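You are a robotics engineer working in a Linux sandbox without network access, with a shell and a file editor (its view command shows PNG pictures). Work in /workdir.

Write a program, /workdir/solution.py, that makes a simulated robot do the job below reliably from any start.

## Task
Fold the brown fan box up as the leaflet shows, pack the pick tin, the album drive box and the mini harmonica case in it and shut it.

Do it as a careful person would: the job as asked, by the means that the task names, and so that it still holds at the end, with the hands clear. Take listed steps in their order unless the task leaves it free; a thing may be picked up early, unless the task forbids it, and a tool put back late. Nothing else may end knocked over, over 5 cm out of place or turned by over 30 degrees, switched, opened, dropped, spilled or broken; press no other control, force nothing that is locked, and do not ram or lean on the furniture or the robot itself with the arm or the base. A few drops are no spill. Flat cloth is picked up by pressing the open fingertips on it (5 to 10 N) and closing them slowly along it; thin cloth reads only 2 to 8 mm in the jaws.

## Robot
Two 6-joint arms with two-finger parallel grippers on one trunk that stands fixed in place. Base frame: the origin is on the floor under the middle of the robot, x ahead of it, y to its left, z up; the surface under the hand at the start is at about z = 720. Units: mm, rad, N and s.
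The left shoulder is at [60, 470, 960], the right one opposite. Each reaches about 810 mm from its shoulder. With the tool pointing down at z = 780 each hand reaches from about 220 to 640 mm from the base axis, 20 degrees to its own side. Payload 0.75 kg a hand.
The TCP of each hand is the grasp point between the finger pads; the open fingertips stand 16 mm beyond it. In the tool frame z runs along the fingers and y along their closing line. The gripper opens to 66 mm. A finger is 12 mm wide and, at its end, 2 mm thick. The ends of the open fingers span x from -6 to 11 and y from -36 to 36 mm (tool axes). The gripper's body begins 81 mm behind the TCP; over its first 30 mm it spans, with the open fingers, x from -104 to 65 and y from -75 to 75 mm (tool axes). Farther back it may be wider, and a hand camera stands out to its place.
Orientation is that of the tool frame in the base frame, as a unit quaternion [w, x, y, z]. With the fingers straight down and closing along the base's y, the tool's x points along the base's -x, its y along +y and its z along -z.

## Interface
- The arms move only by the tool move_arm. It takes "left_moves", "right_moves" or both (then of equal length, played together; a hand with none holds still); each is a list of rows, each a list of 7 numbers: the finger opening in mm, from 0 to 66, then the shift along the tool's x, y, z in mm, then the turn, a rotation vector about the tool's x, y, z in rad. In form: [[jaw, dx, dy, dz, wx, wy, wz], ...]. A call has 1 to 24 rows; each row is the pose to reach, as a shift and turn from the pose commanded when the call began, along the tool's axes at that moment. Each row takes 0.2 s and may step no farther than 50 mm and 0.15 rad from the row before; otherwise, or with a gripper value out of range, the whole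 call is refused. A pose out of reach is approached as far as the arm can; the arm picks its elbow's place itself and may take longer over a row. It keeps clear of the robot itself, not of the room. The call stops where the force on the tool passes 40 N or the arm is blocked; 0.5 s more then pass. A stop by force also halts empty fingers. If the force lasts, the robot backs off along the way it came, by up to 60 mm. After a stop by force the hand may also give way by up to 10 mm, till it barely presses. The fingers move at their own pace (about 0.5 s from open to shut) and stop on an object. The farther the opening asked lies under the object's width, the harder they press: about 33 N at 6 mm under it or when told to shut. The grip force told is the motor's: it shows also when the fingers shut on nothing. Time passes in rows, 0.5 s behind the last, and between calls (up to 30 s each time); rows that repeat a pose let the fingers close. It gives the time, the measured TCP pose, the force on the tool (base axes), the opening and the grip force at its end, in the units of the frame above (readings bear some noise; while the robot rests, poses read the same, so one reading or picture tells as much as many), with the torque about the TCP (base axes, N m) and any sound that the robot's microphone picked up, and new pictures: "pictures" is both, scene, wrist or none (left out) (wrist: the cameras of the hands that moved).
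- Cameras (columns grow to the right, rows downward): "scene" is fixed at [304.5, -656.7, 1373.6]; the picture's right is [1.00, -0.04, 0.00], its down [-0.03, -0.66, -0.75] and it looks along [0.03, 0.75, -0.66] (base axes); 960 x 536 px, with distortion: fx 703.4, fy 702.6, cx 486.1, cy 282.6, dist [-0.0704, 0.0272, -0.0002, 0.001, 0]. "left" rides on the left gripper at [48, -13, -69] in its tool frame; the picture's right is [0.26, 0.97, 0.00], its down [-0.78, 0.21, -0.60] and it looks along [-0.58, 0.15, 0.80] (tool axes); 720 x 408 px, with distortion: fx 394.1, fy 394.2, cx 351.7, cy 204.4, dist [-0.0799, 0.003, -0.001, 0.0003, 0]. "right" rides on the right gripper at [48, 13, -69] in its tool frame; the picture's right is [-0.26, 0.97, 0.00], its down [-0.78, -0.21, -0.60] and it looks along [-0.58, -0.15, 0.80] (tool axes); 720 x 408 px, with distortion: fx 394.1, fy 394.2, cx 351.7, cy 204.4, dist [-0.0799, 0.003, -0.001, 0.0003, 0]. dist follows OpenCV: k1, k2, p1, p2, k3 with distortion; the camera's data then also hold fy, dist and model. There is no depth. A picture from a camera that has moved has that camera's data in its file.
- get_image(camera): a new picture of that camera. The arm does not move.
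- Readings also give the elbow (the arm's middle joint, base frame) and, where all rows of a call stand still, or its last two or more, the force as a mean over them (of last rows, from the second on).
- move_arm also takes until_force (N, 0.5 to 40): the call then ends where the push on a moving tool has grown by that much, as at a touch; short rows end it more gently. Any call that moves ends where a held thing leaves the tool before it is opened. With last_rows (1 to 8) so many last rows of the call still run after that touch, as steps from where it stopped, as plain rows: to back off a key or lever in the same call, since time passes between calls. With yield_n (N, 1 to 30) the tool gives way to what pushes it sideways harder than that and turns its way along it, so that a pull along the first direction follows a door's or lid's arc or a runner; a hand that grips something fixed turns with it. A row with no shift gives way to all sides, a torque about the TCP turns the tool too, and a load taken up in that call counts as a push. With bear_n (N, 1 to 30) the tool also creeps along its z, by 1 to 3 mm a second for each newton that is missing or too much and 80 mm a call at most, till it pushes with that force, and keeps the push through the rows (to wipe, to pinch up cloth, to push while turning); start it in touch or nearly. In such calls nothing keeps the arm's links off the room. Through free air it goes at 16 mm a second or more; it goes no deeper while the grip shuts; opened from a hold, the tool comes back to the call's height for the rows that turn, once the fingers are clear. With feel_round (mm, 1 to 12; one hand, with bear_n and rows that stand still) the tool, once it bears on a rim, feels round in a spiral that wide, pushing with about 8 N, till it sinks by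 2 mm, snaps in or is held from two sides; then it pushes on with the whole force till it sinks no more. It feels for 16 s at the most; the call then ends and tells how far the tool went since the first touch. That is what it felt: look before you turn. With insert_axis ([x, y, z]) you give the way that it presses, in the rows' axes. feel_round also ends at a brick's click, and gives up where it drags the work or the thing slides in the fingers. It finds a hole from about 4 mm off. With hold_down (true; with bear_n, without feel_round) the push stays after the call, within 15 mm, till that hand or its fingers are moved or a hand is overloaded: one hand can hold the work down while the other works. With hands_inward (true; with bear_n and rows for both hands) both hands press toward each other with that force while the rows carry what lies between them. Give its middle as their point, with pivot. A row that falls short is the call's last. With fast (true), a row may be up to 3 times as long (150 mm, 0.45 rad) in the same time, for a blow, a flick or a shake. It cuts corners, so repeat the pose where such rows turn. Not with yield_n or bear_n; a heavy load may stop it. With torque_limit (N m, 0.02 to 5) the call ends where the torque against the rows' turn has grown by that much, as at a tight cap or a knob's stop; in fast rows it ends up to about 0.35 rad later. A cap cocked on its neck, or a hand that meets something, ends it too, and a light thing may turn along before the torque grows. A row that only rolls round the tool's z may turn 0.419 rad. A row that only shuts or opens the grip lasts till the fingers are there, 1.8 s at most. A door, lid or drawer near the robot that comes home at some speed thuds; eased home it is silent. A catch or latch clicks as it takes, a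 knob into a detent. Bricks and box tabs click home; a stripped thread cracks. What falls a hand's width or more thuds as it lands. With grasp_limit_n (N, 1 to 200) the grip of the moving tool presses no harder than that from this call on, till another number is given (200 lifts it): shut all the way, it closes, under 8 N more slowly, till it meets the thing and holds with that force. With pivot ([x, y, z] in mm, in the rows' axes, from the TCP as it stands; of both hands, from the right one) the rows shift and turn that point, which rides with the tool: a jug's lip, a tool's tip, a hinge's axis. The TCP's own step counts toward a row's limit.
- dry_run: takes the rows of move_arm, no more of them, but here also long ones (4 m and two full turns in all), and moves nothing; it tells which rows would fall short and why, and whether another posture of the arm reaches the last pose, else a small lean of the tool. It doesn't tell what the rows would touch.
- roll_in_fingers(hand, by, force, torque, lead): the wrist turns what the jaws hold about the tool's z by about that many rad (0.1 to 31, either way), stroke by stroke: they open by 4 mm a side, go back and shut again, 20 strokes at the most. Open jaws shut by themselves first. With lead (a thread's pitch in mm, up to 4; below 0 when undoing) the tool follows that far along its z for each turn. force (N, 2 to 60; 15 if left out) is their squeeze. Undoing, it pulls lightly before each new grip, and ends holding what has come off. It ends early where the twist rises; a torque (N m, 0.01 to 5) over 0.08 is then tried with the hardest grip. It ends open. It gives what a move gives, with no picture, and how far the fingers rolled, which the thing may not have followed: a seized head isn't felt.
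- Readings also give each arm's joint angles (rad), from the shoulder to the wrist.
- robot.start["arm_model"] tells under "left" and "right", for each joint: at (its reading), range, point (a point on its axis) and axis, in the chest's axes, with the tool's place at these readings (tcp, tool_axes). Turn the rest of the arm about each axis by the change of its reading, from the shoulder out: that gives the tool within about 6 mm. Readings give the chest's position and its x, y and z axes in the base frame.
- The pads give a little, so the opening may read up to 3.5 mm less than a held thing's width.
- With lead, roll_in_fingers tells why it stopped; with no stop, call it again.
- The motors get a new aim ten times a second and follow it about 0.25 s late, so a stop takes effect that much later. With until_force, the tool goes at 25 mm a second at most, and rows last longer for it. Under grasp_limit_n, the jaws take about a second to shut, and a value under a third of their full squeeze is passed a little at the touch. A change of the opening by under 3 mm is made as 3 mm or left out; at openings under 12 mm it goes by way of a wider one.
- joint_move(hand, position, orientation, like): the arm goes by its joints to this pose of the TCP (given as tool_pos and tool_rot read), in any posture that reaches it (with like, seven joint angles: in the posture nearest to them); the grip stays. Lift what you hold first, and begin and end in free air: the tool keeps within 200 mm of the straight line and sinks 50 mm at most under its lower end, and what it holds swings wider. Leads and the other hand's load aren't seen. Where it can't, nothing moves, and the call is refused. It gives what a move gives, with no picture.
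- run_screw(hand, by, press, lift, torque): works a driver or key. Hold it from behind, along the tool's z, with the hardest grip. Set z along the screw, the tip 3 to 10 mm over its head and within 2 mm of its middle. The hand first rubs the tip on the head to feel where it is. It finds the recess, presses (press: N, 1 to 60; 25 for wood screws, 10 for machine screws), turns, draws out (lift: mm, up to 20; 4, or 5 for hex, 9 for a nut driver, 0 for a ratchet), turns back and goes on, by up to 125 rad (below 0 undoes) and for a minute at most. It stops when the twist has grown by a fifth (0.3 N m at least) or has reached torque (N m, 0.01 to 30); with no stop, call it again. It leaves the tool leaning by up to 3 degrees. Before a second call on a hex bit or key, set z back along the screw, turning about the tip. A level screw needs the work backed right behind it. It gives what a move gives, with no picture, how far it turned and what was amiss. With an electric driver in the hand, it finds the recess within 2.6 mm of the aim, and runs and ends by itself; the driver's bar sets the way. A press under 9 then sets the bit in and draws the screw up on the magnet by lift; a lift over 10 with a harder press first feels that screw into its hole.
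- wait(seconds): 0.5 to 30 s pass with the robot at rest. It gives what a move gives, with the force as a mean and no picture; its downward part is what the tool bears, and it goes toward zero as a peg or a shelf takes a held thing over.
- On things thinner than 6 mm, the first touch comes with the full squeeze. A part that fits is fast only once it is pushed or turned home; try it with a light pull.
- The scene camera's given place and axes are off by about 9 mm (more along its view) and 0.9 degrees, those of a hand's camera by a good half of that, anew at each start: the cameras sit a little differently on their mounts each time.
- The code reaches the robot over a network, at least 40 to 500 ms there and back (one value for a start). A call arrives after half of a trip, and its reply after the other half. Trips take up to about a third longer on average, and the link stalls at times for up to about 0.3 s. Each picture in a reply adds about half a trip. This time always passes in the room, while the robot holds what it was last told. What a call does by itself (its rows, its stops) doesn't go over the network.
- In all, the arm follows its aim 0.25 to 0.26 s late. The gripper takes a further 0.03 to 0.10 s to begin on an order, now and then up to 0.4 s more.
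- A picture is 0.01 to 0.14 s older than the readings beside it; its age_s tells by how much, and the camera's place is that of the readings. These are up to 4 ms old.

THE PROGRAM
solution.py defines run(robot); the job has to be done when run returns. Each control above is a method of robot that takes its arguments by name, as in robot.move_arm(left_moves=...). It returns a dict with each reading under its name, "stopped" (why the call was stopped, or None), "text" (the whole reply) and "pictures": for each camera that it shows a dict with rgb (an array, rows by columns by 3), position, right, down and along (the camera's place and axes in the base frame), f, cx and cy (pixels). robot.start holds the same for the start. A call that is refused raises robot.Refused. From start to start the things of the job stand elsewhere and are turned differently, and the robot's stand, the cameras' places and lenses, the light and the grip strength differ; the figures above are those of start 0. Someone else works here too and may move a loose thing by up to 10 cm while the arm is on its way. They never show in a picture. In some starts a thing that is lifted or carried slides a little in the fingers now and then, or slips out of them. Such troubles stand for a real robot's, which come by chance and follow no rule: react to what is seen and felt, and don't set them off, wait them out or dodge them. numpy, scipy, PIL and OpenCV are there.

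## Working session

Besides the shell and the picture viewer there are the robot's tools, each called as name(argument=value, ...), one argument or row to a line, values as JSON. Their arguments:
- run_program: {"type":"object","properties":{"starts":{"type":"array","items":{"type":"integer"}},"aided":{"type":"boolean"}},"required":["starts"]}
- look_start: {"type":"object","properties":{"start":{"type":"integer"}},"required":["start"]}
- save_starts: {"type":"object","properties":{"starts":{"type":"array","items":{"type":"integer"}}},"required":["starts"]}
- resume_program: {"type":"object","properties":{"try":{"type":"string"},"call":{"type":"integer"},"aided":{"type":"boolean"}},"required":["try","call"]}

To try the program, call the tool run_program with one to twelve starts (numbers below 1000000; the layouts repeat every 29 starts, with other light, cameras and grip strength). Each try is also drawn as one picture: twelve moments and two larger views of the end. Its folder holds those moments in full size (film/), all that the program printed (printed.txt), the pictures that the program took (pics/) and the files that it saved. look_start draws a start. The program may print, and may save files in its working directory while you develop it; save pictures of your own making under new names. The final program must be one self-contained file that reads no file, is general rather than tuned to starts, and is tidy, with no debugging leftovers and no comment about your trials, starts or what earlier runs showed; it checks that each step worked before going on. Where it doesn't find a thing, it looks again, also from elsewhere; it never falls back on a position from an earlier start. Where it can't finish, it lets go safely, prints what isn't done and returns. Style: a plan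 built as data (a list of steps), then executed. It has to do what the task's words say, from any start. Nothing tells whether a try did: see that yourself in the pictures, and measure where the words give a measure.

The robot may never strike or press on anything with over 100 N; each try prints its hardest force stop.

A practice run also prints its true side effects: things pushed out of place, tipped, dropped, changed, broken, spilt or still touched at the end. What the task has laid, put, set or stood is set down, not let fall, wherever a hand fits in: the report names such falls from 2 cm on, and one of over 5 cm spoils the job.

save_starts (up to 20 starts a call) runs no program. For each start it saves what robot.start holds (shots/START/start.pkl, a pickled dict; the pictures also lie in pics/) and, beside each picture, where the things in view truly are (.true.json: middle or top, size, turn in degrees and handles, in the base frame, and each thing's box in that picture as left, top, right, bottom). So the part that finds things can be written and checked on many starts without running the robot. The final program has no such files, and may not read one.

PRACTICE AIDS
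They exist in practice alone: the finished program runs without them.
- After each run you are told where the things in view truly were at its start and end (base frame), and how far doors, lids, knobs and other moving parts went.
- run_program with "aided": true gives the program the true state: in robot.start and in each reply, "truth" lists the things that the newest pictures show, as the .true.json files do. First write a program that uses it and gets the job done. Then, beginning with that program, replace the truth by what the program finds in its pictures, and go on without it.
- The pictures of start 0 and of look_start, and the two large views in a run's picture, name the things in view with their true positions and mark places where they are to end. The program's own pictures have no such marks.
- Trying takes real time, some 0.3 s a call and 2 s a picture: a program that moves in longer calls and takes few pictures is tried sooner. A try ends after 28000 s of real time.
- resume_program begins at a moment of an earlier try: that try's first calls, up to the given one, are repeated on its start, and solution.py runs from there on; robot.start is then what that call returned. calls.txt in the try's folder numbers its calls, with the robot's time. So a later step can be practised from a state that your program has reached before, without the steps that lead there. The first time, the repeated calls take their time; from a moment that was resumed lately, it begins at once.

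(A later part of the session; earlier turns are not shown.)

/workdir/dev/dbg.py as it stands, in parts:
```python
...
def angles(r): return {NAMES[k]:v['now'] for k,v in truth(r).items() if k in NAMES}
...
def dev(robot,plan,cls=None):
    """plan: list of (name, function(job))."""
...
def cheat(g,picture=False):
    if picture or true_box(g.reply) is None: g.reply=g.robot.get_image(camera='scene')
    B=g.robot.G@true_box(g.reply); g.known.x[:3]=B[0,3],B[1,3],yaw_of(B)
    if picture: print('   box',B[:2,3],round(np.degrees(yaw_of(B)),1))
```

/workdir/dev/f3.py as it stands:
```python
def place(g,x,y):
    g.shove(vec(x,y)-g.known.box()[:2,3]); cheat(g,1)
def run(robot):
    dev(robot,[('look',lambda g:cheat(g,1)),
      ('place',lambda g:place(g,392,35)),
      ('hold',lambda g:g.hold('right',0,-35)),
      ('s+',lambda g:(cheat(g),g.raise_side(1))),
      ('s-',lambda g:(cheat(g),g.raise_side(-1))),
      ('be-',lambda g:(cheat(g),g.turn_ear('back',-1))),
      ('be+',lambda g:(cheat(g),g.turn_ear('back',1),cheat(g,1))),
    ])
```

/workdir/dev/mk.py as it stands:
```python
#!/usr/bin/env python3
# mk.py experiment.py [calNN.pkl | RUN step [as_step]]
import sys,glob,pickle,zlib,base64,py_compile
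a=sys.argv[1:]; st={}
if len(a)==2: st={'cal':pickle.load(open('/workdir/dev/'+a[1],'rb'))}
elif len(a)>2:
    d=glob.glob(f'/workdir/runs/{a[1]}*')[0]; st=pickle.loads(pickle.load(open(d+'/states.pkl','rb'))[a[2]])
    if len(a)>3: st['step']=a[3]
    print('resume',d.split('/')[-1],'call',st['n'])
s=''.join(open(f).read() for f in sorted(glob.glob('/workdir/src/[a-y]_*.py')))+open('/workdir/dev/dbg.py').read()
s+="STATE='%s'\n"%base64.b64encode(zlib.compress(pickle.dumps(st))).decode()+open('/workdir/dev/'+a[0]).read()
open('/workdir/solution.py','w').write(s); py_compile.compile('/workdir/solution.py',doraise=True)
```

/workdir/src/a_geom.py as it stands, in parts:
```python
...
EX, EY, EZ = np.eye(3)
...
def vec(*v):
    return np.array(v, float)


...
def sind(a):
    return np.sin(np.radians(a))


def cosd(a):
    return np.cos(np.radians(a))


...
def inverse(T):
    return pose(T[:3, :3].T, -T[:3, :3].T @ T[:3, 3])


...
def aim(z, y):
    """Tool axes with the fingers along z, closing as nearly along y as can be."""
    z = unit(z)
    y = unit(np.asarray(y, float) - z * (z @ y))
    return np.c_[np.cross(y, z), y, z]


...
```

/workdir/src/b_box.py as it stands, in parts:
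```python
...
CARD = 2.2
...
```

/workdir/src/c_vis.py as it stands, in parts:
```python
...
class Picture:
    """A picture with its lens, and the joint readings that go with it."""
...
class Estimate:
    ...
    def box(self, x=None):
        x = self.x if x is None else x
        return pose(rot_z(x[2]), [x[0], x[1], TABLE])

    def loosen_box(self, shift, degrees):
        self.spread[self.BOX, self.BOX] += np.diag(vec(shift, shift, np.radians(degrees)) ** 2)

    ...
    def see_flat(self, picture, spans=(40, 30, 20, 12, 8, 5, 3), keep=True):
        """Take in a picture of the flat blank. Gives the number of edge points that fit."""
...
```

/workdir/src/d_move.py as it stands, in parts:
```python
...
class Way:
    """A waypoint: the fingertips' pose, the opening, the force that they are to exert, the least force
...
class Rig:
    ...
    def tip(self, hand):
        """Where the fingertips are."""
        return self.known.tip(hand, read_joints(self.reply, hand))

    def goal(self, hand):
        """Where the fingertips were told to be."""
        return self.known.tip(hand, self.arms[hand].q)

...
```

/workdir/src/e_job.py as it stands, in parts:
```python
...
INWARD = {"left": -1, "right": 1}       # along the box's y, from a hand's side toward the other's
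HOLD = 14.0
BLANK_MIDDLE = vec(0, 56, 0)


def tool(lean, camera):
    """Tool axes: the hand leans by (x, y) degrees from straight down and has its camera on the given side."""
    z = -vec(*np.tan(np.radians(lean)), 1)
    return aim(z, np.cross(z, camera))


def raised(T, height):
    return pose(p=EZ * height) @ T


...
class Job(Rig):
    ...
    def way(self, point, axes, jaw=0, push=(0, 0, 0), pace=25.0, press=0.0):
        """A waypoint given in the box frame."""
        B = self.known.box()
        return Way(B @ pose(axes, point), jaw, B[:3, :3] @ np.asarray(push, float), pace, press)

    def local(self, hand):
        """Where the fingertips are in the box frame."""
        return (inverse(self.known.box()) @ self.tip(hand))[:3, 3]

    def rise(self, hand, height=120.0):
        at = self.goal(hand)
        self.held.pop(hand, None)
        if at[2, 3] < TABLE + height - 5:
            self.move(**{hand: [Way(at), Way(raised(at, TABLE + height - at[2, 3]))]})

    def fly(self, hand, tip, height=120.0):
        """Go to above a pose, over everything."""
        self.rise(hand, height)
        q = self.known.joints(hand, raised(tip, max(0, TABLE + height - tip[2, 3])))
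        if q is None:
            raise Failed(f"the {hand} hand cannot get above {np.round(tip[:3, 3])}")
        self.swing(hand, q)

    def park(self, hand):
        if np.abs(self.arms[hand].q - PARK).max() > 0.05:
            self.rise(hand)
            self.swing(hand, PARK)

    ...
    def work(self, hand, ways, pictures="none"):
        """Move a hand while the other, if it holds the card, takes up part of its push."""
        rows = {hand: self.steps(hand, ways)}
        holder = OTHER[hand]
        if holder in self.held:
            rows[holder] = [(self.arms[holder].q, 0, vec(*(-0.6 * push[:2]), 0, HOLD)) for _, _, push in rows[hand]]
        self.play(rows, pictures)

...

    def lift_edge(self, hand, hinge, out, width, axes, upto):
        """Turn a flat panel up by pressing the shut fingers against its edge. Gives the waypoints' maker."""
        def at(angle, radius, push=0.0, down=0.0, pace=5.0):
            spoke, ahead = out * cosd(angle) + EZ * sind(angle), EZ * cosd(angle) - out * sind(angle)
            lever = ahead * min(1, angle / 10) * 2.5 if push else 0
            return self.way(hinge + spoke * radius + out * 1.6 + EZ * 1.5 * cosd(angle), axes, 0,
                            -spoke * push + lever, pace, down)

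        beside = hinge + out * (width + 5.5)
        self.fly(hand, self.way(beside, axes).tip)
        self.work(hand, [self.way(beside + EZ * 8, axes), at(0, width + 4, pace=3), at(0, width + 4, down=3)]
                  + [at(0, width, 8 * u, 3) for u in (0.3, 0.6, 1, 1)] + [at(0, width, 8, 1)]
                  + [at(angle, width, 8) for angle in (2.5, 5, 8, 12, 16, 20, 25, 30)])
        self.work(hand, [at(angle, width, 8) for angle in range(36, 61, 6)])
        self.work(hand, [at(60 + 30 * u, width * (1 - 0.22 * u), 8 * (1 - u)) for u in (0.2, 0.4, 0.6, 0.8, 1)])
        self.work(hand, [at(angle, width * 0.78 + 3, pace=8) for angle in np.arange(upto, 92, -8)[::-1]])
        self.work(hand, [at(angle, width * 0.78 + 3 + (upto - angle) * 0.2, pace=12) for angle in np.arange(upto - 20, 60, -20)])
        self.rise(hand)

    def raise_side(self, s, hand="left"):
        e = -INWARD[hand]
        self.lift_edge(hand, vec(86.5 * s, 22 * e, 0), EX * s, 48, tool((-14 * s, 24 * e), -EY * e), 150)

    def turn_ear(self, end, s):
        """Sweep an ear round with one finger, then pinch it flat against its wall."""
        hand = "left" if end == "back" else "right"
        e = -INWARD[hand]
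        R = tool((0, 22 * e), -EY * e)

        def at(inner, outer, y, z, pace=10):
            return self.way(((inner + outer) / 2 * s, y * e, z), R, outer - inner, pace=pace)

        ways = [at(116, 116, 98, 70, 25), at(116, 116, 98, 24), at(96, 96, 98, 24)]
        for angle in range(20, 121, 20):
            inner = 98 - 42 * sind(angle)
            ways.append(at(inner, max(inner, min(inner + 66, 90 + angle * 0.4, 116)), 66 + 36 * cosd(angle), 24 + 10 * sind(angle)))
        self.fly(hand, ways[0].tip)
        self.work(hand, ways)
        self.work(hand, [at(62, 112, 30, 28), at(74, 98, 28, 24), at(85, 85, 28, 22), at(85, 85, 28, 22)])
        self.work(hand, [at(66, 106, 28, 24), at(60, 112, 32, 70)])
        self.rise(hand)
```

```bash
cd /workdir; cat runs/016*/calls.txt | head -40; cat runs/012*/printed.txt | head -80; cat dev/e8.py
```

```text
1 0.1 s get_image
2 1.6 s joint_move
3 3.8 s joint_move
4 8.9 s move_arm
5 9.1 s get_image
6 10.5 s move_arm
7 12.4 s joint_move
8 14.6 s joint_move
9 17.3 s move_arm
10 19.6 s joint_move
11 24.8 s move_arm
12 26.5 s move_arm
13 28.6 s move_arm
14 30.9 s move_arm
15 33.3 s move_arm
16 34.8 s move_arm
17 36.2 s joint_move
18 41.4 s move_arm
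19 43.1 s move_arm
20 45.2 s move_arm
21 47.6 s move_arm
22 50.0 s move_arm
23 51.7 s move_arm
24 53.0 s joint_move
25 57.3 s move_arm
26 59.0 s move_arm
27 61.5 s move_arm
28 62.8 s move_arm
29 64.2 s joint_move
30 68.6 s move_arm
31 70.3 s move_arm
32 72.7 s move_arm
33 74.0 s move_arm
34 74.2 s get_image
open lean 8 slant 0 f 8 n 125
   down err [ 0.5 -0.9 -0.2] {} ([422.0, 25.0, 721.0], -159.0) [423.8  24.3] F [-1.7, 0.8, 18.9] [-0.2, 3.0, 8.9]
   pushed err [-1.3 -0.6  0.7] {} ([422.0, 25.0, 721.0], -159.0) [423.8  24.3] F [5.3, 3.3, 17.2] [-12.4, -7.0, 1.5]
   lifted err [ 1.  -0.4 -7.6] {'side+': 13} ([422.0, 26.0, 721.0], -159.0) [423.8  24.3] F [5.6, 3.9, 19.4] [-12.7, -4.9, -6.5]
open lean 8 slant 15 f 8 n 70
   down err [ 2.   1.5 -0.2] {} ([422.0, 25.0, 721.0], -159.0) [424.1  23.5] F [-3.7, 2.2, 18.7] [-2.4, -3.3, 8.3]
   pushed err [-3.1  2.2  0.5] {} ([423.0, 26.0, 721.0], -158.0) [424.1  23.5] F [7.7, 1.0, 19.3] [-15.0, -9.1, 5.0]
   lifted err [-0.9  2.  -7.7] {'side+': 12} ([424.0, 27.0, 721.0], -158.0) [424.1  23.5] F [5.2, 5.1, 20.4] [-12.7, -5.4, -8.3]
open lean 4 slant 30 f 8 n 60
   down err [1.4 0.6 0.4] {} ([424.0, 27.0, 721.0], -158.0) [426.   24.3] F [-7.1, 6.5, 21.4] [-2.2, -4.9, 10.7]
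   pushed err [-2.  1.  1.] {} ([424.0, 27.0, 721.0], -158.0) [426.   24.3] F [7.1, 3.9, 18.8] [-18.7, -10.6, 8.7]
   lifted err [ 0.8  1.3 -7.7] {'side+': 12} ([424.0, 27.0, 721.0], -158.0) [426.   24.3] F [7.0, 4.5, 19.9] [-11.4, -3.0, -6.5]
closed lean 0 slant 0 f 8 n 0
   down err [ 0.1 -0.7 -0.4] {} ([424.0, 27.0, 721.0], -158.0) [426.   24.3] F [-3.3, 4.8, 19.4] [-1.0, -0.6, 7.9]
   pushed err [-1.7 -0.3 -0.5] {} ([425.0, 27.0, 721.0], -158.0) [426.   24.3] F [5.9, 2.9, 20.0] [-13.6, -7.0, 2.3]
   lifted err [-0.7  0.2 -6.1] {'side+': 15} ([425.0, 27.0, 721.0], -158.0) [426.   24.3] F [6.9, 3.8, 19.4] [-10.2, -2.5, -7.5]
closed lean -14 slant 0 f 8 n 0
   down err [-0.4 -0.4 -1.3] {} ([425.0, 27.0, 721.0], -158.0) [426.   24.3] F [-7.5, 6.2, 20.5] [1.1, 2.8, 8.6]
   pushed err [-1.1 -0.8 -1.1] {} ([425.0, 27.0, 721.0], -158.0) [426.   24.3] F [12.1, 1.2, 18.2] [-13.5, -7.1, 4.9]
   lifted err [ 0.4 -1.5 -7. ] {'side+': 15} ([425.0, 27.0, 721.0], -158.0) [426.   24.3] F [5.9, 3.3, 19.0] [-11.0, -4.7, -6.4]
closed lean -14 slant 25 f 8 n 0
   down err [ 0.6  1.4 -0.4] {} ([425.0, 27.0, 721.0], -158.0) [426.   24.3] F [-3.7, 4.3, 18.8] [-0.1, -2.6, 11.2]
   pushed err [-3.2  0.6  0.4] {} ([426.0, 27.0, 721.0], -158.0) [426.   24.3] F [6.9, 4.2, 18.8] [-17.7, -10.8, 5.1]
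   lifted err [-1.4  0.3 -7.2] {'side+': 12} ([426.0, 27.0, 721.0], -158.0) [426.   24.3] F [5.6, 5.9, 21.0] [-13.5, -4.4, -6.5]
narrow lean 0 slant 0 f 8 n 73
   down err [ 0.2  0.5 -0.6] {} ([426.0, 27.0, 721.0], -158.0) [426.6  27.1] F [-5.5, 5.4, 19.2] [-2.1, -3.2, 6.1]
   pushed err [ 0.3 -0.4 -0.6] {} ([426.0, 27.0, 721.0], -158.0) [426.6  27.1] F [7.5, 3.7, 21.4] [-14.7, -9.6, 4.0]
   lifted err [-31.2  20.9   4.5] {'side+': 1} ([426.0, 27.0, 721.0], -158.0) [426.6  27.1] F [6.5, 5.1, 21.0] [0.4, 1.0, -4.5]
   flattened err [-0.1 -0.8  0.2] {} ([426.0, 27.0, 721.0], -158.0) [426.6  27.1] F [-3.9, 3.8, 20.1] [-0.2, 0.4, -4.6]
narrow lean -10 slant 25 f 8 n 61
   down err [ 1.4  0.2 -0.2] {} ([426.0, 27.0, 721.0], -158.0) [426.6  26.9] F [-2.9, 2.0, 16.4] [-1.1, -2.0, 10.1]
   pushed err [-0.5  0.  -0. ] {} ([426.0, 27.0, 721.0], -158.0) [426.6  26.9] F [7.1, 1.7, 17.4] [-18.2, -11.1, 9.6]
   lifted err [ 2.6 -0.3 -9.4] {'side+': 11} ([427.0, 27.0, 721.0], -158.0) [426.6  26.9] F [7.3, 2.8, 18.2] [-14.0, -5.0, -7.2]
Traceback (most recent call last):
  File "solution.py", line 612, in run
    g.move(left=[Way(pose(p=EZ*50)@T,66),Way(T,66,pace=8),Way(T,66,(0,0,-6)),Way(pose(p=(-70,70,0))@T,66,(0,0,-6),pace=10),Way(pose(p=(-70,70,0))@T,66),Way(pose(p=(-70,70,50))@T,66)])
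    ~~~~~~^^^^^^^^^^^^^^^^^^^^^^^^^^^^^^^^^^^^^^^^^^^^^^^^^^^^^^^^^^^^^^^^^^^^^^^^^^^^^^^^^^^^^^^^^^^^^^^^^^^^^^^^^^^^^^^^^^^^^^^^^^^^^^^^^^^^^^^^^^^^^^^^^^^^^^^^^^^^^^^^^^^^^^^^^^^^^
  File "solution.py", line 546, in move
    self.play({hand: self.steps(hand, mine) for hand, mine in ways.items()}, pictures)
                     ~~~~~~~~~~^^^^^^^^^^^^
  File "solution.py", line 511, in steps
    raise Failed(f"the {hand} hand cannot reach {np.round(way.tip[:3, 3])}")
<run_path>.Failed: the left hand cannot reach [414.  73. 772.]
def run(robot):
    g=Rig(robot); loadcal(g,CAL); B=g.known.box(); RB=B[:3,:3]
    def P(p,R,off=(0,0,0)): return B@pose(R,vec(*p)-R@vec(*off))
    def brief(h,tag):
        a=inverse(B)@g.tip(h); b=inverse(B)@g.goal(h); print(tag,'err',(a-b)[:3,3],angles(g.reply,0.5),boxpose(g.reply)[:2])
    RL=aim([0.3,0.8,-1],[-1,0,0]); H=P((0,-20,4),RL)
    g.swing('left',g.known.joints('left',P((0,-20,120),RL)))
    g.move(left=[Way(P((0,-20,12),RL),0),Way(H,0,pace=4),Way(H,0,(0,0,-10)),Way(H,0,(0,0,-13))])
    X=B[:3,0]; Y=0; first=True
    for name,lean,slant,jaw,narrow in [('open',8,0,66,0),('open',8,15,66,0),('open',8,30,66,0),('open',4,30,66,0),('open',25,20,66,0),
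                                  ('closed',0,0,0,0),('closed',-14,0,0,0),('closed',-14,25,0,0),('closed',15,0,0,0),('narrow',0,0,0,1),('narrow',-10,25,0,1),('narrow',15,0,0,1)]:
        R=turn(EY*np.radians(lean))@turn(-EX*np.radians(slant))@aim(-EZ,[0,-1,0] if narrow else [-1,0,0])
        # lowest / leading corner of the working tip
        if jaw: C=np.array([[x,y,0] for x in(-5,5) for y in(-33,-34.6)])
        else: C=np.array([[x,y,0] for x in(-5,5) for y in(-1.6,1.6)])
        W=C@R.T; low=W[:,2].min(); lead=W[W[:,2]<low+2.2,0].min()
        def Q(x,z): return B@pose(R,vec(x-lead,Y,z-low))
        if first: g.swing('right',g.known.joints('right',Q(150,120))); g.reply=robot.get_image(camera='right'); first=False
        for f in (4,7):
            try:
                g.move(right=[Way(Q(143,25),jaw),Way(Q(140,4),jaw,pace=8),Way(Q(140,0),jaw,(0,0,-1),pace=2)]+[Way(Q(135,0),jaw,-X*f*u+(0,0,-1),pace=3) for u in(.3,.6,1,1)]
                   +[Way(Q(86.5+np.sqrt(48.5**2-z*z),z),jaw,-X*f,pace=3) for z in (3,6,9,12,15,18)])
                brief('right',f'{name} lean {lean} slant {slant} f {f}')
                g.move(right=[Way(Q(133,18),jaw),Way(Q(148,25),jaw)])
            except Failed as e:
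                print(name,lean,slant,e)
                if 'stopped' in str(e): return
        if angles(g.reply,.5).get('side+',0)>=1:
            RC=aim([-0.2,0,-1],[-1,0,0])
            g.move(right=[Way(P((148,Y,30),RC),0),Way(P((125,Y,25),RC),0),Way(P((125,Y,2),RC),0,(0,0,-8),pace=6),Way(P((125,Y,30),RC),0)]); brief('right','  flattened')
    g.move(right=[Way(pose(p=EZ*60)@g.goal('right'))]); g.swing('right',PARK)
    g.move(left=[Way(H,0),Way(P((0,-20,90),RL),66)])
    h='left'
    def box():
        c,y,_=boxpose(g.reply); return pose(rot_z(np.radians(y)),[c[0],c[1],TABLE])
    def turning(p,f,deg,rho,amp):
        T=box()@pose(aim(-EZ,EX),vec(*p,CARD)); up=lambda T,z: pose(p=EZ*z)@T
        if abs(g.known.joints(h,T,620)[5])>1.6: T=T@pose(rot_z(np.pi))
        g.move(**{h:[Way(up(T,70),66),Way(up(T,8),66),Way(T,66,pace=4),Way(T,66,(0,0,-f))]}); y0=boxpose(g.reply)
        rad=unit((T[:3,3]-shoulder(h))*(1,1,0)); n=max(1,int(round(np.radians(abs(deg))*rho/(4*amp))))
        ways=[Way(pose(p=rad*amp*[0,1,0,-1][k%4])@about(T[:3,3],EZ,deg*k/(4*n))@T,66,(0,0,-f),pace=amp+.1) for k in range(1,4*n+1)]
        g.move(**{h:ways}); T=ways[-1].tip
        g.move(**{h:[Way(T,66),Way(up(T,70),66)]}); print('turn',p,f,deg,'rho',4*n*amp/np.radians(abs(deg)),amp,y0,boxpose(g.reply))
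    T=box()@pose(aim(-EZ,EX),vec(0,0,CARD))
    g.move(left=[Way(pose(p=EZ*70)@T,66),Way(T,66,pace=8),Way(T,66,(0,0,-6)),Way(pose(p=(-60,70,0))@T,66,(0,0,-6),pace=10),Way(pose(p=(-60,70,0))@T,66),Way(pose(p=(-60,70,60))@T,66)])
    turning((0,0),6,-30,200,12); turning((0,0),6,30,100,12); turning((0,93),6,-30,100,12); turning((0,93),6,30,50,7)
```

```bash
cd /workdir; cat > dev/f4.py <<'E'
def lift(g,s,hand='left'):
    e=-INWARD[hand]; hinge=vec(86.5*s,22*e,0); out=EX*s; width=48; axes=tool((-14*s,24*e),-EY*e)
    def at(angle, radius, push=0.0, down=0.0, pace=5.0):
        spoke, ahead = out * cosd(angle) + EZ * sind(angle), EZ * cosd(angle) - out * sind(angle)
        lever = ahead * min(1, angle / 10) * 2.5 if push else 0
        return g.way(hinge + spoke * radius + out * 1.6 + EZ * 1.5 * cosd(angle), axes, 0, -spoke * push + lever, pace, down)
    beside = hinge + out * (width + 5.5)
    g.fly(hand, g.way(beside, axes).tip)
    g.work(hand,[g.way(beside + EZ * 30, axes)],'wrist')
    B0=g.known.box(); T0=g.tip(hand); g.known.loosen_box(2,0.4); n=g.known.see_flat(Picture(g.reply,hand),spans=(20,12,8,5,3))
    print('n',n,'tip in box before/after',(inverse(B0)@T0)[:3,3],g.local(hand)); g.arms[hand].q=g.arms[hand].q
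    g.work(hand, [g.way(beside + EZ * 8, axes), at(0, width + 4, pace=3)],'wrist')
    g.work(hand, [at(0, width + 4, down=3)],'wrist')
    g.work(hand, [at(0, width, 8 * u, 3) for u in (0.3, 0.6, 1, 1)],'wrist')
    g.work(hand, [at(0, width, 8, 1)]+ [at(angle, width, 8) for angle in (2.5, 5, 8, 12)])
    g.work(hand, [at(angle, width, 8) for angle in (16, 20, 25, 30)],'wrist')
    g.work(hand,[at(30,width+15)]); g.rise(hand)
def run(robot):
    dev(robot,[('s+',lambda g:(cheat(g),lift(g,1))),('s-',lambda g:(cheat(g),lift(g,-1)))])
E
python3 dev/mk.py f4.py 016 s+
```

```text
resume 016_start17 call 9
```

resume_program(
  try="016_start17",
  call=9,
  aided=true,
)

```text
start 17: the program ran to its end; ended at 47 s after 18 calls; force stops 0; side effects: fan box is still touched; picture: runs/017_start17/film.png
truly, at the start (base frame, mm): brown fan box middle [441.0, 89.0, 722.0], turned 8.0 degrees; pick tin middle [438.0, -224.0, 732.0], turned 85.0 degrees; brown fan box inside top [441.0, 90.0, 723.0], turned 8.0 degrees; album drive box middle [364.0, -223.0, 733.0], turned 89.0 degrees; mini harmonica case middle [294.0, -222.0, 734.0], turned 94.0 degrees; folded tour t-shirt middle [431.0, -441.0, 772.0], turned -90.0 degrees; folded tour t-shirt middle [427.0, -439.0, 751.0], turned -89.0 degrees; merchandise tray middle [366.0, -223.0, 725.0], turned 89.0 degrees; folded tour t-shirt middle [427.0, -445.0, 730.0], turned -91.0 degrees; brown fan box left side middle [332.0, 72.0, 722.0], turned to 0.0 degrees (shut 90.0, open 0.0); brown fan box left front ear middle [346.0, -21.0, 722.0], turned to -0.0 degrees (shut 90.0, open 0.0); brown fan box left back ear middle [318.0, 164.0, 721.0], turned to 0.0 degrees (shut 90.0, open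 0.0); brown fan box front wall middle [455.0, -4.0, 722.0], turned to -0.0 degrees (shut 90.0, open 0.0); brown fan box wall top middle [459.0, -31.0, 722.0], turned to -0.0 degrees (shut 90.0, open 0.0); brown fan box inner wall middle [463.0, -57.0, 722.0], turned to 0.0 degrees (shut 90.0, open 0.0); brown fan box back wall middle [428.0, 181.0, 722.0], turned to 0.2 degrees (shut 90.0, open 0.0)
truly, at the end (base frame, mm): brown fan box middle [394.0, 39.0, 721.0], turned 5.0 degrees; brown fan box inside top [394.0, 41.0, 723.0], turned 5.0 degrees; mini harmonica case middle [294.0, -222.0, 734.0], turned 94.0 degrees; brown fan box front wall middle [402.0, -54.0, 721.0], turned to 0.0 degrees (shut 90.0, open 0.0); brown fan box wall top middle [405.0, -81.0, 722.0], turned to 0.0 degrees (shut 90.0, open 0.0); brown fan box inner wall middle [407.0, -108.0, 722.0], turned to 0.0 degrees (shut 90.0, open 0.0); brown fan box left side middle [284.0, 30.0, 721.0], turned to 0.0 degrees (shut 90.0, open 0.0); brown fan box left front ear middle [292.0, -65.0, 722.0], turned to 0.2 degrees (shut 90.0, open 0.0); brown fan box right side middle [505.0, 49.0, 722.0], turned to 0.2 degrees (shut 90.0, open 0.0); brown fan box right front ear middle [513.0, -46.0, 722.0], turned to 0.2 degrees (shut 90.0, open 0.0); brown fan box back wall middle [387.0, 132.0, 721.0], turned to 0.0 degrees (shut 90.0, open 0.0); brown fan box left back ear middle [277.0, 122.0, 722.0], turned to 0.4 degrees (shut 90.0, open 0.0); brown fan box right back ear middle [497.0, 141.0, 722.0], turned to 0.5 degrees (shut 90.0, open 0.0); brown fan box left lid wing middle [279.0, 214.0, 722.0], turned to 0.1 degrees (shut 90.0, open 0.0); merchandise tray middle [366.0, -223.0, 725.0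], turned 89.0 degrees; brown fan box lid middle [379.0, 220.0, 722.0], turned to -0.0 degrees (shut 90.0, open 0.0)
truly, parts that move: brown fan box left side turns from 90 (shut) to 0 (open) degrees: 0 at the start, 0 to 0.4 on the way, 0 at the end; brown fan box left front ear turns from 90 (shut) to 0 (open) degrees: -0 at the start, -0 to 0.2 on the way, 0.2 at the end; brown fan box left back ear turns from 90 (shut) to 0 (open) degrees: 0 at the start, 0 to 0.4 on the way, 0.4 at the end; brown fan box front wall turns from 90 (shut) to 0 (open) degrees: -0 at the start, -0 to 0.1 on the way, 0 at the end; brown fan box wall top turns from 90 (shut) to 0 (open) degrees: -0 at the start, -0 to -0 on the way, 0 at the end; brown fan box inner wall turns from 90 (shut) to 0 (open) degrees: 0 at the start, 0 to 0 on the way, 0 at the end; brown fan box back wall turns from 90 (shut) to 0 (open) degrees: 0.2 at the start, 0 to 0.2 on the way, 0 at the end; brown fan box right side turns from 90 (shut) to 0 (open) degrees: 0 at the start, 0 to 0.2 on the way, 0.2 at the end
== s+ @ 9
11 l [139  23  29] e[-1  1 -1] F[-2  2  3] w0 |  
n 16 tip in box before/after [138.6  23.   29.3] [139.2  22.7  29.3]
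12 l [139  23   2] e[-1  1  0] F[-8  7  6] w0 |  
13 l [139  22   1] e[-1  0  0] F[-3  3  6] w0 |  
14 l [138  23   2] e[2 1 0] F[15  0  5] w0 |  
15 l [93 -3  4] e[-42 -25  -7] F[ 7 -7 -6] w0 |  box[2 0] 0 
16 l [79 -3 11] e[-51 -25 -14] F[ 7 -8 -6] w0 |  box[2 0] 0 
17 l [144  23  34] e[2 1 2] F[-7  7  2] w0 |  box[2 0] 0 
18 l [141  23 117] e[-1  1 -3] F[ 0 -1 -5] w0 |  box[ 2 -1] 0 
== s- @ 18
20 l [-140   22   29] e[ 0  0 -1] F[ 1 -1  3] w0 |  
n 0 tip in box before/after [-140.1   21.5   28.8] [-140.1   21.5   28.8]
21 l [-142   22    1] e[-2  0 -1] F[-4  9  9] w0 |  
22 l [-141   22    1] e[-1  0  0] F[ 0  4 10] w0 |  
23 l [-140   22    1] e[-4  0 -1] F[-17   4  16] w0 |  box[-4 -1] 0 
24 l [-86  35  14] e[49 13  3] F[-1  0 -5] w0 |  box[-3 -2] -1 
25 l [-84  33  28] e[46 11  2] F[-1  1 -4] w0 |  box[-3 -2] -1 
26 l [-143   21   34] e[ 0 -1  1] F[ 3 -6 -5] w0 |  box[-2 -1] -1 
27 l [-143   22  123] e[-1  0  3] F[-1  0 -5] w0 |  box[-2 -1] -1 
== end @ 27
{}
```

```bash
cd /workdir; cat > dev/f4.py <<'E'
def lift(g,s,lean,slant,jaw,f=8,hand='left',lev=0):
    cheat(g)
    e=-INWARD[hand]; hinge=vec(86.5*s,22*e,0); out=EX*s; width=48; axes=tool((lean*s,slant*e),-EY*e)
    cl=axes[:,1]*np.sign(axes[:,1]@out)
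    off=-cl*(jaw/2) if jaw else out*1.6
    low=5*sind(slant)
    def at(angle, radius, push=0.0, down=0.0, pace=5.0):
        spoke, ahead = out * cosd(angle) + EZ * sind(angle), EZ * cosd(angle) - out * sind(angle)
        lever = ahead * min(1, angle / 10) * lev if push else 0
        return g.way(hinge + spoke * radius + off + EZ * low * cosd(angle), axes, jaw, -spoke * push + lever, pace, down)
    w=at(0,width+4,pace=3)
    g.robot.quiet=True
    try:
        g.work(hand, [Way(raised(w.tip,35),jaw),Way(raised(w.tip,7),jaw), w, at(0, width + 4, down=3)]+[at(0, width, f * u, 3) for u in (0.3, 0.6, 1, 1)])
        F=g.reply[hand+'_ft_force']; e0=g.local(hand)-(inverse(g.known.box())@g.goal(hand))[:3,3]
        g.work(hand, [at(0, width, f, 1)]+ [at(angle, width, f) for angle in (2.5, 5, 8, 12,16,20,25)])
        print('RESULT',s,lean,slant,jaw,f,'F',F,e0,'->',angles(g.reply).get('side+' if s>0 else 'side-'),g.local(hand)-(inverse(g.known.box())@g.goal(hand))[:3,3])
        g.work(hand,[at(25,width),at(25,width+12)])
    except Failed as x: print(x)
    a=angles(g.reply).get('side+' if s>0 else 'side-',0)
    if a>1.5:
        R=tool((-8*s,24*e),-EY*e)
        g.work(hand,[g.way((146*s,22*e,45),R),g.way((120*s,22*e,30),R),g.way((120*s,22*e,4),R,pace=8,press=3),g.way((120*s,22*e,40),R)])
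def series(g,s):
    g.fly('left',g.way((120*s,22,0),tool((0,24),-EY)).tip)
    for v in [(4,24,66),(8,24,66),(4,10,66),(4,24,66,5),(4,24,66,12),(0,24,0),(-14,24,0),(12,24,0)]: lift(g,s,*v)
def run(robot):
    dev(robot,[('s+',lambda g:series(g,1)),('s-',lambda g:series(g,-1))])
E
python3 dev/mk.py f4.py 016 s+
```

```text
resume 016_start17 call 9
```

resume_program(
  try="016_start17",
  call=9,
  aided=true,
)

```text
start 17: the program ran to its end; ended at 98 s after 32 calls; force stops 0; side effects: fan box is still touched; picture: runs/018_start17/film.png
truly, at the start (base frame, mm): brown fan box middle [441.0, 89.0, 722.0], turned 8.0 degrees; pick tin middle [438.0, -224.0, 732.0], turned 85.0 degrees; brown fan box inside top [441.0, 90.0, 723.0], turned 8.0 degrees; album drive box middle [364.0, -223.0, 733.0], turned 89.0 degrees; mini harmonica case middle [294.0, -222.0, 734.0], turned 94.0 degrees; folded tour t-shirt middle [431.0, -441.0, 772.0], turned -90.0 degrees; folded tour t-shirt middle [427.0, -439.0, 751.0], turned -89.0 degrees; merchandise tray middle [366.0, -223.0, 725.0], turned 89.0 degrees; folded tour t-shirt middle [427.0, -445.0, 730.0], turned -91.0 degrees; brown fan box left side middle [332.0, 72.0, 722.0], turned to 0.0 degrees (shut 90.0, open 0.0); brown fan box left front ear middle [346.0, -21.0, 722.0], turned to -0.0 degrees (shut 90.0, open 0.0); brown fan box left back ear middle [318.0, 164.0, 721.0], turned to 0.0 degrees (shut 90.0, open 0.0); brown fan box front wall middle [455.0, -4.0, 722.0], turned to -0.0 degrees (shut 90.0, open 0.0); brown fan box wall top middle [459.0, -31.0, 722.0], turned to -0.0 degrees (shut 90.0, open 0.0); brown fan box inner wall middle [463.0, -57.0, 722.0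], turned to 0.0 degrees (shut 90.0, open 0.0); brown fan box back wall middle [428.0, 181.0, 722.0], turned to 0.2 degrees (shut 90.0, open 0.0)
truly, at the end (base frame, mm): brown fan box middle [371.0, 26.0, 721.0], turned 22.0 degrees; brown fan box inside top [370.0, 28.0, 723.0], turned 22.0 degrees; mini harmonica case middle [294.0, -222.0, 734.0], turned 94.0 degrees; brown fan box front wall middle [405.0, -60.0, 722.0], turned to 0.3 degrees (shut 90.0, open 0.0); brown fan box wall top middle [415.0, -86.0, 722.0], turned to -0.0 degrees (shut 90.0, open 0.0); brown fan box right side middle [473.0, 67.0, 726.0], turned to 11.5 degrees (shut 90.0, open 0.0); brown fan box right front ear middle [508.0, -21.0, 726.0], turned to 0.1 degrees (shut 90.0, open 0.0); brown fan box inner wall middle [425.0, -111.0, 722.0], turned to -0.0 degrees (shut 90.0, open 0.0); brown fan box left side middle [268.0, -15.0, 722.0], turned to 0.3 degrees (shut 90.0, open 0.0); brown fan box back wall middle [336.0, 113.0, 722.0], turned to 0.0 degrees (shut 90.0, open 0.0); brown fan box left front ear middle [303.0, -103.0, 722.0], turned to 0.3 degrees (shut 90.0, open 0.0); brown fan box right back ear middle [438.0, 153.0, 726.0], turned to 0.2 degrees (shut 90.0, open 0.0); brown fan box left back ear middle [234.0, 71.0, 722.0], turned to 0.4 degrees (shut 90.0, open 0.0); brown fan box right lid wing middle [395.0, 235.0, 722.0], turned to 0.1 degrees (shut 90.0, open 0.0); merchandise tray middle [366.0, -223.0, 725.0], turned 89.0 degrees; brown fan box lid middle [303.0, 195.0, 722.0], turned to -0.0 degrees (shut 90.0, open 0.0)
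truly, parts that move: brown fan box left side turns from 90 (shut) to 0 (open) degrees: 0 at the start, 0 to 0.3 on the way, 0.3 at the end; brown fan box left front ear turns from 90 (shut) to 0 (open) degrees: -0 at the start, -0 to 0.4 on the way, 0.3 at the end; brown fan box left back ear turns from 90 (shut) to 0 (open) degrees: 0 at the start, 0 to 0.5 on the way, 0.4 at the end; brown fan box front wall turns from 90 (shut) to 0 (open) degrees: -0 at the start, -0 to 0.4 on the way, 0.3 at the end; brown fan box wall top turns from 90 (shut) to 0 (open) degrees: -0 at the start, -0 to -0 on the way, -0 at the end; brown fan box inner wall turns from 90 (shut) to 0 (open) degrees: 0 at the start, 0 to 0 on the way, -0 at the end; brown fan box back wall turns from 90 (shut) to 0 (open) degrees: 0.2 at the start, 0 to 0.2 on the way, 0 at the end; brown fan box right side turns from 90 (shut) to 0 (open) degrees: 0.2 at the start, 0.2 to 39.3 on the way, 11.5 at the end
-4] w0 | s+=8 box[-1 -1] 1 
24 l [94 23 24] e[-3  1 -1] F[14 -8 -4] w66 | s+=34 
RESULT 1 4 24 66 5 F [4.6, 4.8, 7.5] [-0.   2.1 -1.4] -> 33.7 [-3.2  1.  -0.9]
25 l [107  23  27] e[-1  1 -3] F[-7  7  2] w66 | s+=12 
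26 l [120  21  40] e[ 0 -1  0] F[ 5 -7 -4] w0 | s+=10 
27 l [100  26   4] e[-1  4  0] F[0 2 0] w66 |  box[0 0] 1 stopped in row 12 (left hand): the arm was blocked (hand on something outside); the commanded pose is now the measured one
the arm was stopped: stopped in row 12 (left hand): the arm was blocked (hand on something outside); the commanded pose is now the measured one
28 l [122  20  46] e[ 2 -2  6] F[ 0 -1 -4] w0 |  box[-7  0] 2 
29 l [133  20   3] e[-3 -2  1] F[13 -2  1] w0 | s+=4 box[-3 -2] 2 
30 l [123  18  27] e[-9 -4  5] F[12 -3 -3] w0 | s+=34 box[-4 -3] 3 
RESULT 1 0 24 0 8 F [13.6, 0.9, 0.8] [-3.4 -2.1  1.2] -> 34.2 [-8.9 -3.6  5.3]
31 l [146  18  37] e[ 3 -4 10] F[-7  7  3] w0 | s+=12 box[-5 -4] 4 
32 l [125  17  52] e[ 5 -5 12] F[ 6 -6 -5] w0 | s+=11 box[-5 -4] 4 
33 l [135  22   4] e[-1  0  2] F[11  1  2] w0 | s+=7 box[-3 -1] 2 
34 l [124  18  28] e[-8 -4  6] F[11 -6 -4] w0 | s+=28 box[-3 -1] 2 
RESULT 1 -14 24 0 8 F [10.4, 4.5, 1.7] [-1.2 -0.3  2.1] -> 28.2 [-7.8 -4.   5.7]
35 l [146  18  39] e[ 3 -4 12] F[-5  7  1] w0 | s+=13 box[-4 -2] 2 
36 l [123  15  51] e[ 3 -7 11] F[ 4 -7 -4] w0 | s+=10 box[-4 -2] 2 
37 l [133  21   7] e[-3 -1  5] F[13  0  2] w0 |  box[-2 -1] 1 
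38 l [121  18  29] e[-10  -4   7] F[14 -5 -4] w0 | s+=39 box[-3 -3] 3 
RESULT 1 12 24 0 8 F [12.2, 4.1, 1.6] [-2.8 -1.3  5.4] -> 39.3 [-10.3  -4.4   6.8]
39 l [145  18  38] e[ 3 -4 11] F[-7  7  2] w0 | s+=15 box[-5 -3] 3 
40 l [121  17  48] e[ 1 -5  8] F[ 2 -3 -5] w0 | s+=12 box[-5 -4] 3 
== s- @ 40
41 l [120  19 131] e[ 0 -3 11] F[-1  0 -4] w0 |  box[-5 -4] 3 
eback (most recent call last):
  File "solution.py", line 740, in dev
    snap(name); print('==',name,'@',tap.n); f(g)
                                            ~^^^
  File "solution.py", line 777, in <lambda>
    dev(robot,[('s+',lambda g:series(g,1)),('s-',lambda g:series(g,-1))])
                                                          ~~~~~~^^^^^^
  File "solution.py", line 774, in series
    g.fly('left',g.way((120*s,22,0),tool((0,24),-EY)).tip)
    ~~~~~^^^^^^^^^^^^^^^^^^^^^^^^^^^^^^^^^^^^^^^^^^^^^^^^^
  File "solution.py", line 606, in fly
    raise Failed(f"the {hand} hand cannot get above {np.round(tip[:3, 3])}")
<run_path>.Failed: the left hand cannot get above [255.  11. 720.]

{'s+': 12}
```

```bash
cd /workdir; grep -E "RESULT|reach|stopped" runs/018*/printed.txt
```

```text
RESULT 1 4 24 66 8 F [16.5, 0.5, 4.4] [ 0.4  1.  -0.8] -> 18.5 [-2.1  7.4 -5.8]
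RESULT 1 8 24 66 8 F [13.2, 2.9, 4.3] [ 0.4  2.7 -1. ] -> 22.4 [-0.7  8.3 -5.5]
RESULT 1 4 10 66 8 F [16.4, -1.5, 6.0] [ 0.4  1.  -1.4] -> 31.2 [-3.2  2.1 -0.9]
RESULT 1 4 24 66 5 F [4.6, 4.8, 7.5] [-0.   2.1 -1.4] -> 33.7 [-3.2  1.  -0.9]
27 l [100  26   4] e[-1  4  0] F[0 2 0] w66 |  box[0 0] 1 stopped in row 12 (left hand): the arm was blocked (hand on something outside); the commanded pose is now the measured one
the arm was stopped: stopped in row 12 (left hand): the arm was blocked (hand on something outside); the commanded pose is now the measured one
RESULT 1 0 24 0 8 F [13.6, 0.9, 0.8] [-3.4 -2.1  1.2] -> 34.2 [-8.9 -3.6  5.3]
RESULT 1 -14 24 0 8 F [10.4, 4.5, 1.7] [-1.2 -0.3  2.1] -> 28.2 [-7.8 -4.   5.7]
RESULT 1 12 24 0 8 F [12.2, 4.1, 1.6] [-2.8 -1.3  5.4] -> 39.3 [-10.3  -4.4   6.8]
```

```bash
cd /workdir; python3 - <<'E'
s=open('src/e_job.py').read()
a=s.index('    def lift_edge'); b=s.index('    def turn_ear')
s=s[:a]+'''    def lift_edge(self, hand, hinge, out, width, axes, upto):
        """Turn a flat panel up by pressing the outer finger's pad against its edge."""
        across = axes[:, 1] * np.sign(axes[:, 1] @ out)
        corner = 5 * abs(axes[2, 0])

        def at(angle, radius, push=0.0, down=0.0, pace=5.0):
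            spoke = out * cosd(angle) + EZ * sind(angle)
            jaw = np.interp(angle, (60, 120), (66, 40))
            return self.way(hinge + spoke * radius - across * jaw / 2 + EZ * corner * max(0, cosd(angle)), axes, jaw,
                            -spoke * push, pace, down)

        beside = at(0, width + 4.5, pace=3)
        self.fly(hand, beside.tip)
        self.work(hand, [Way(raised(beside.tip, 7), 66), beside, at(0, width + 4.5, down=3)]
                  + [at(0, width, EDGE_PUSH * u, 3) for u in (0.3, 0.6, 1, 1)])
        self.work(hand, [at(0, width, EDGE_PUSH, 1)]
                  + [at(angle, width, EDGE_PUSH) for angle in (2.5, 5, 8, 12, 16, 20, 25, 30, 36, 42, 48)])
        self.work(hand, [at(48 + 42 * u, width * (1 - 0.22 * u), EDGE_PUSH * max(0, 1 - 2 * u), pace=8)
                         for u in np.arange(1, 7) / 6])
        self.work(hand, [at(angle, width * 0.78 + 3, pace=8) for angle in np.arange(upto, 92, -8)[::-1]])
        self.work(hand, [at(angle, width * 0.78 + 3 + (upto - angle) * 0.2, pace=12)
                         for angle in np.arange(upto - 20, 60, -20)])
        self.rise(hand)

    def raise_side(self, s, hand="left"):
        e = -INWARD[hand]
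        self.lift_edge(hand, vec(86.5 * s, 22 * e, 0), EX * s, 48, tool((4 * s, 20 * e), -EY * e), 150)

'''+s[b:]
s=s.replace('HOLD = 14.0\n','HOLD = 14.0\nEDGE_PUSH = 6.0\n')
open('src/e_job.py','w').write(s)
E
python3 dev/mk.py f3.py 016 s+
```

```text
resume 016_start17 call 9
```

resume_program(
  try="016_start17",
  call=9,
  aided=true,
)

```text
start 17: the program ran to its end; ended at 74 s after 25 calls; force stops 0; side effects: fan box is still touched; picture: runs/019_start17/film.png
truly, at the start (base frame, mm): brown fan box middle [441.0, 89.0, 722.0], turned 8.0 degrees; pick tin middle [438.0, -224.0, 732.0], turned 85.0 degrees; brown fan box inside top [441.0, 90.0, 723.0], turned 8.0 degrees; album drive box middle [364.0, -223.0, 733.0], turned 89.0 degrees; mini harmonica case middle [294.0, -222.0, 734.0], turned 94.0 degrees; folded tour t-shirt middle [431.0, -441.0, 772.0], turned -90.0 degrees; folded tour t-shirt middle [427.0, -439.0, 751.0], turned -89.0 degrees; merchandise tray middle [366.0, -223.0, 725.0], turned 89.0 degrees; folded tour t-shirt middle [427.0, -445.0, 730.0], turned -91.0 degrees; brown fan box left side middle [332.0, 72.0, 722.0], turned to 0.0 degrees (shut 90.0, open 0.0); brown fan box left front ear middle [346.0, -21.0, 722.0], turned to -0.0 degrees (shut 90.0, open 0.0); brown fan box left back ear middle [318.0, 164.0, 721.0], turned to 0.0 degrees (shut 90.0, open 0.0); brown fan box front wall middle [455.0, -4.0, 722.0], turned to -0.0 degrees (shut 90.0, open 0.0); brown fan box wall top middle [459.0, -31.0, 722.0], turned to -0.0 degrees (shut 90.0, open 0.0); brown fan box inner wall middle [463.0, -57.0, 722.0], turned to 0.0 degrees (shut 90.0, open 0.0); brown fan box back wall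 middle [428.0, 181.0, 722.0], turned to 0.2 degrees (shut 90.0, open 0.0)
truly, at the end (base frame, mm): brown fan box middle [395.0, 40.0, 721.0], turned 5.0 degrees; brown fan box inside top [394.0, 42.0, 723.0], turned 5.0 degrees; mini harmonica case middle [294.0, -222.0, 734.0], turned 94.0 degrees; brown fan box front wall middle [402.0, -53.0, 722.0], turned to 0.2 degrees (shut 90.0, open 0.0); brown fan box wall top middle [404.0, -80.0, 722.0], turned to 0.0 degrees (shut 90.0, open 0.0); brown fan box inner wall middle [407.0, -107.0, 722.0], turned to 0.0 degrees (shut 90.0, open 0.0); brown fan box left side middle [284.0, 31.0, 723.0], turned to 3.3 degrees (shut 90.0, open 0.0); brown fan box right side middle [504.0, 49.0, 729.0], turned to 16.9 degrees (shut 90.0, open 0.0); brown fan box left front ear middle [292.0, -63.0, 723.0], turned to 0.1 degrees (shut 90.0, open 0.0); brown fan box right front ear middle [511.0, -45.0, 729.0], turned to 0.1 degrees (shut 90.0, open 0.0); brown fan box back wall middle [387.0, 133.0, 721.0], turned to 0.0 degrees (shut 90.0, open 0.0); brown fan box right back ear middle [496.0, 142.0, 729.0], turned to 0.2 degrees (shut 90.0, open 0.0); brown fan box left back ear middle [277.0, 124.0, 723.0], turned to 0.2 degrees (shut 90.0, open 0.0); brown fan box right lid wing middle [479.0, 232.0, 722.0], turned to 0.1 degrees (shut 90.0, open 0.0); brown fan box lid middle [380.0, 221.0, 721.0], turned to -0.0 degrees (shut 90.0, open 0.0); merchandise tray middle [366.0, -223.0, 725.0], turned 89.0 degrees
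truly, parts that move: brown fan box left side turns from 90 (shut) to 0 (open) degrees: 0 at the start, 0 to 3.3 on the way, 3.3 at the end; brown fan box left front ear turns from 90 (shut) to 0 (open) degrees: -0 at the start, -0 to 0.2 on the way, 0.1 at the end; brown fan box left back ear turns from 90 (shut) to 0 (open) degrees: 0 at the start, 0 to 0.2 on the way, 0.2 at the end; brown fan box front wall turns from 90 (shut) to 0 (open) degrees: -0 at the start, -0 to 0.2 on the way, 0.2 at the end; brown fan box wall top turns from 90 (shut) to 0 (open) degrees: -0 at the start, -0 to -0 on the way, 0 at the end; brown fan box inner wall turns from 90 (shut) to 0 (open) degrees: 0 at the start, 0 to 0 on the way, 0 at the end; brown fan box back wall turns from 90 (shut) to 0 (open) degrees: 0.2 at the start, 0 to 0.2 on the way, 0 at the end; brown fan box right side turns from 90 (shut) to 0 (open) degrees: 0.2 at the start, 0.2 to 43.3 on the way, 16.9 at the end
== s+ @ 9
11 l [101  23   3] e[-1  1 -1] F[8 2 5] w66 |  
12 l [86 29 36] e[ 1  7 -4] F[16 -7 -2] w66 | s+=43 box[-2  1] 2 
13 l [61 22 38] e[ 1  0 -1] F[ 9 -8 -4] w53 | s+=17 box[-2  1] 2 
14 l [32 21 25] e[ 1 -1  3] F[ 2 -2  2] w41 |  box[-2  1] 2 
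15 l [75 23 55] e[0 1 0] F[-7  6  2] w61 |  box[-2  1] 2 
16 l [ 74  23 120] e[-1  1  0] F[ 0 -1 -4] w61 |  box[-2  1] 2 
== s- @ 16
18 l [-105   25    3] e[-3  3 -1] F[-14   7  17] w66 |  box[-2 -1] 0 
19 l [-66  33  35] e[20 11 -5] F[ 1  1 -6] w64 | s-=3 box[ 1 -2] -3 
20 l [-62  24  36] e[-2  2 -3] F[-3  7  1] w53 |  box[ 1 -2] -3 
21 l [-32  23  20] e[-1  1 -1] F[-3  6  3] w41 |  box[ 1 -2] -3 
22 l [-74  21  58] e[ 1 -1  2] F[ 3 -7 -5] w61 |  box[ 1 -2] -3 
23 l [-76  21 121] e[-1 -1  1] F[ 0  1 -5] w61 |  box[ 1 -2] -3 
== be- @ 23
25 l [-91  49  32] e[-2  1 -1] F[-4  5  3] w53 |  
26 l [-86  29  21] e[-1  1 -1] F[-3  5  2] w0 |  
27 l [-86  32  71] e[0 0 1] F[ 4 -5 -5] w53 |  
28 l [-86  32 119] e[ 0  0 -1] F[-1  0 -5] w53 |  
== be+ @ 28
30 l [89 49 32] e[ 0  1 -1] F[-7  5  2] w53 |  
31 l [85 29 20] e[ 0  1 -2] F[-5  6  1] w0 |  
32 l [86 32 71] e[0 0 1] F[ 8 -8 -5] w52 |  
33 l [ 85  33 121] e[-1  1  1] F[ 1 -1 -4] w52 |  
   box [395.3  37. ] 4.3
== end @ 34
{'s+': 17, 's-': 3}
```

```bash
cd /workdir; cat > dev/f5.py <<'E'
def pry(g,hand,hinge,out,width,start,tilt,camera,slant=0,N=8,back=None,final=None):
    cheat(g)
    def at(phi,d,jaw,cmd=None,press=N,lift=0,pace=8):
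        c=out*cosd(phi)+EZ*sind(phi); z=out*sind(phi)-EZ*cosd(phi)
        z=z*cosd(slant)-camera*sind(slant); R=aim(z,np.cross(z,camera)); R=aim(z,c*np.sign(c@R[:,1]))
        return g.way(hinge-out*d+c*jaw/2+EZ*(CARD+lift+5*abs(R[2,0])+1.5*sind(max(phi,0))),R,jaw if cmd is None else cmd,pace=pace,press=press)
    flat=-1.6 if start==0 else 0
    reach=width*cosd(start); d=61-reach; h=width*sind(start)
    g.fly(hand,at(flat,d,66).tip,80)
    g.work(hand,[at(flat,d,66,press=0,lift=10,pace=25),at(flat,d,66,press=0,pace=4),at(flat,d,66)])
    d=58.8-reach
    g.work(hand,[at(flat,d,59,57),at(flat,d,59,57)])
    ways=[]; th=np.arange(0,170.0,0.5); E=np.c_[width*cosd(th)+d,width*sind(th)]; J=np.sqrt(np.maximum((E**2).sum(1)-h*h,1)); PH=np.degrees(np.arctan2(E[:,1],E[:,0])-np.arctan2(h,J))
    for phi in [1,3,6]+list(np.arange(10,tilt+1,5)):
        k=np.argmax(PH>=phi); cmd=57-3*np.round((58.8-J[k]+0.7)/3); ways.append(at(phi,d,J[k],cmd)); jaw=J[k]
    print('expect',th[k],'jaw',jaw)
    g.work(hand,ways[:5]); g.work(hand,ways[5:])
    if final is not None:
        for j in list(np.arange(cmd-6,final,-12))+[final]:
            g.work(hand,[at(phi,d,j+5,j+3),at(phi,d,j+2,j),at(phi,d,j+2,j)]); jaw=j
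    g.work(hand,[at(phi,d,66,66),at(phi,d,66,66,press=0),at(phi-10,d,66,66,press=0,lift=25,pace=25),at(0,d,66,66,press=0,lift=70,pace=25)])
def side(g,s,tilt,final=None):
    a=g.robot.seen.get('side+' if s>0 else 'side-',0)
    pry(g,'left',vec(86.5*s,10,0),EX*s,48,a if a>3 else 0,tilt,EY,15,final=final)
def run(robot):
    dev(robot,[('s+',lambda g:(g.park('right'),side(g,1,45))),('s+2',lambda g:side(g,1,40)),('s+3',lambda g:side(g,1,25,15)),
      ('s-',lambda g:side(g,-1,45)),('s-2',lambda g:side(g,-1,35,15)),('look',lambda g:cheat(g,1))])
E
python3 dev/mk.py f5.py 016 hold s+
```

```text
resume 016_start17 call 5
```

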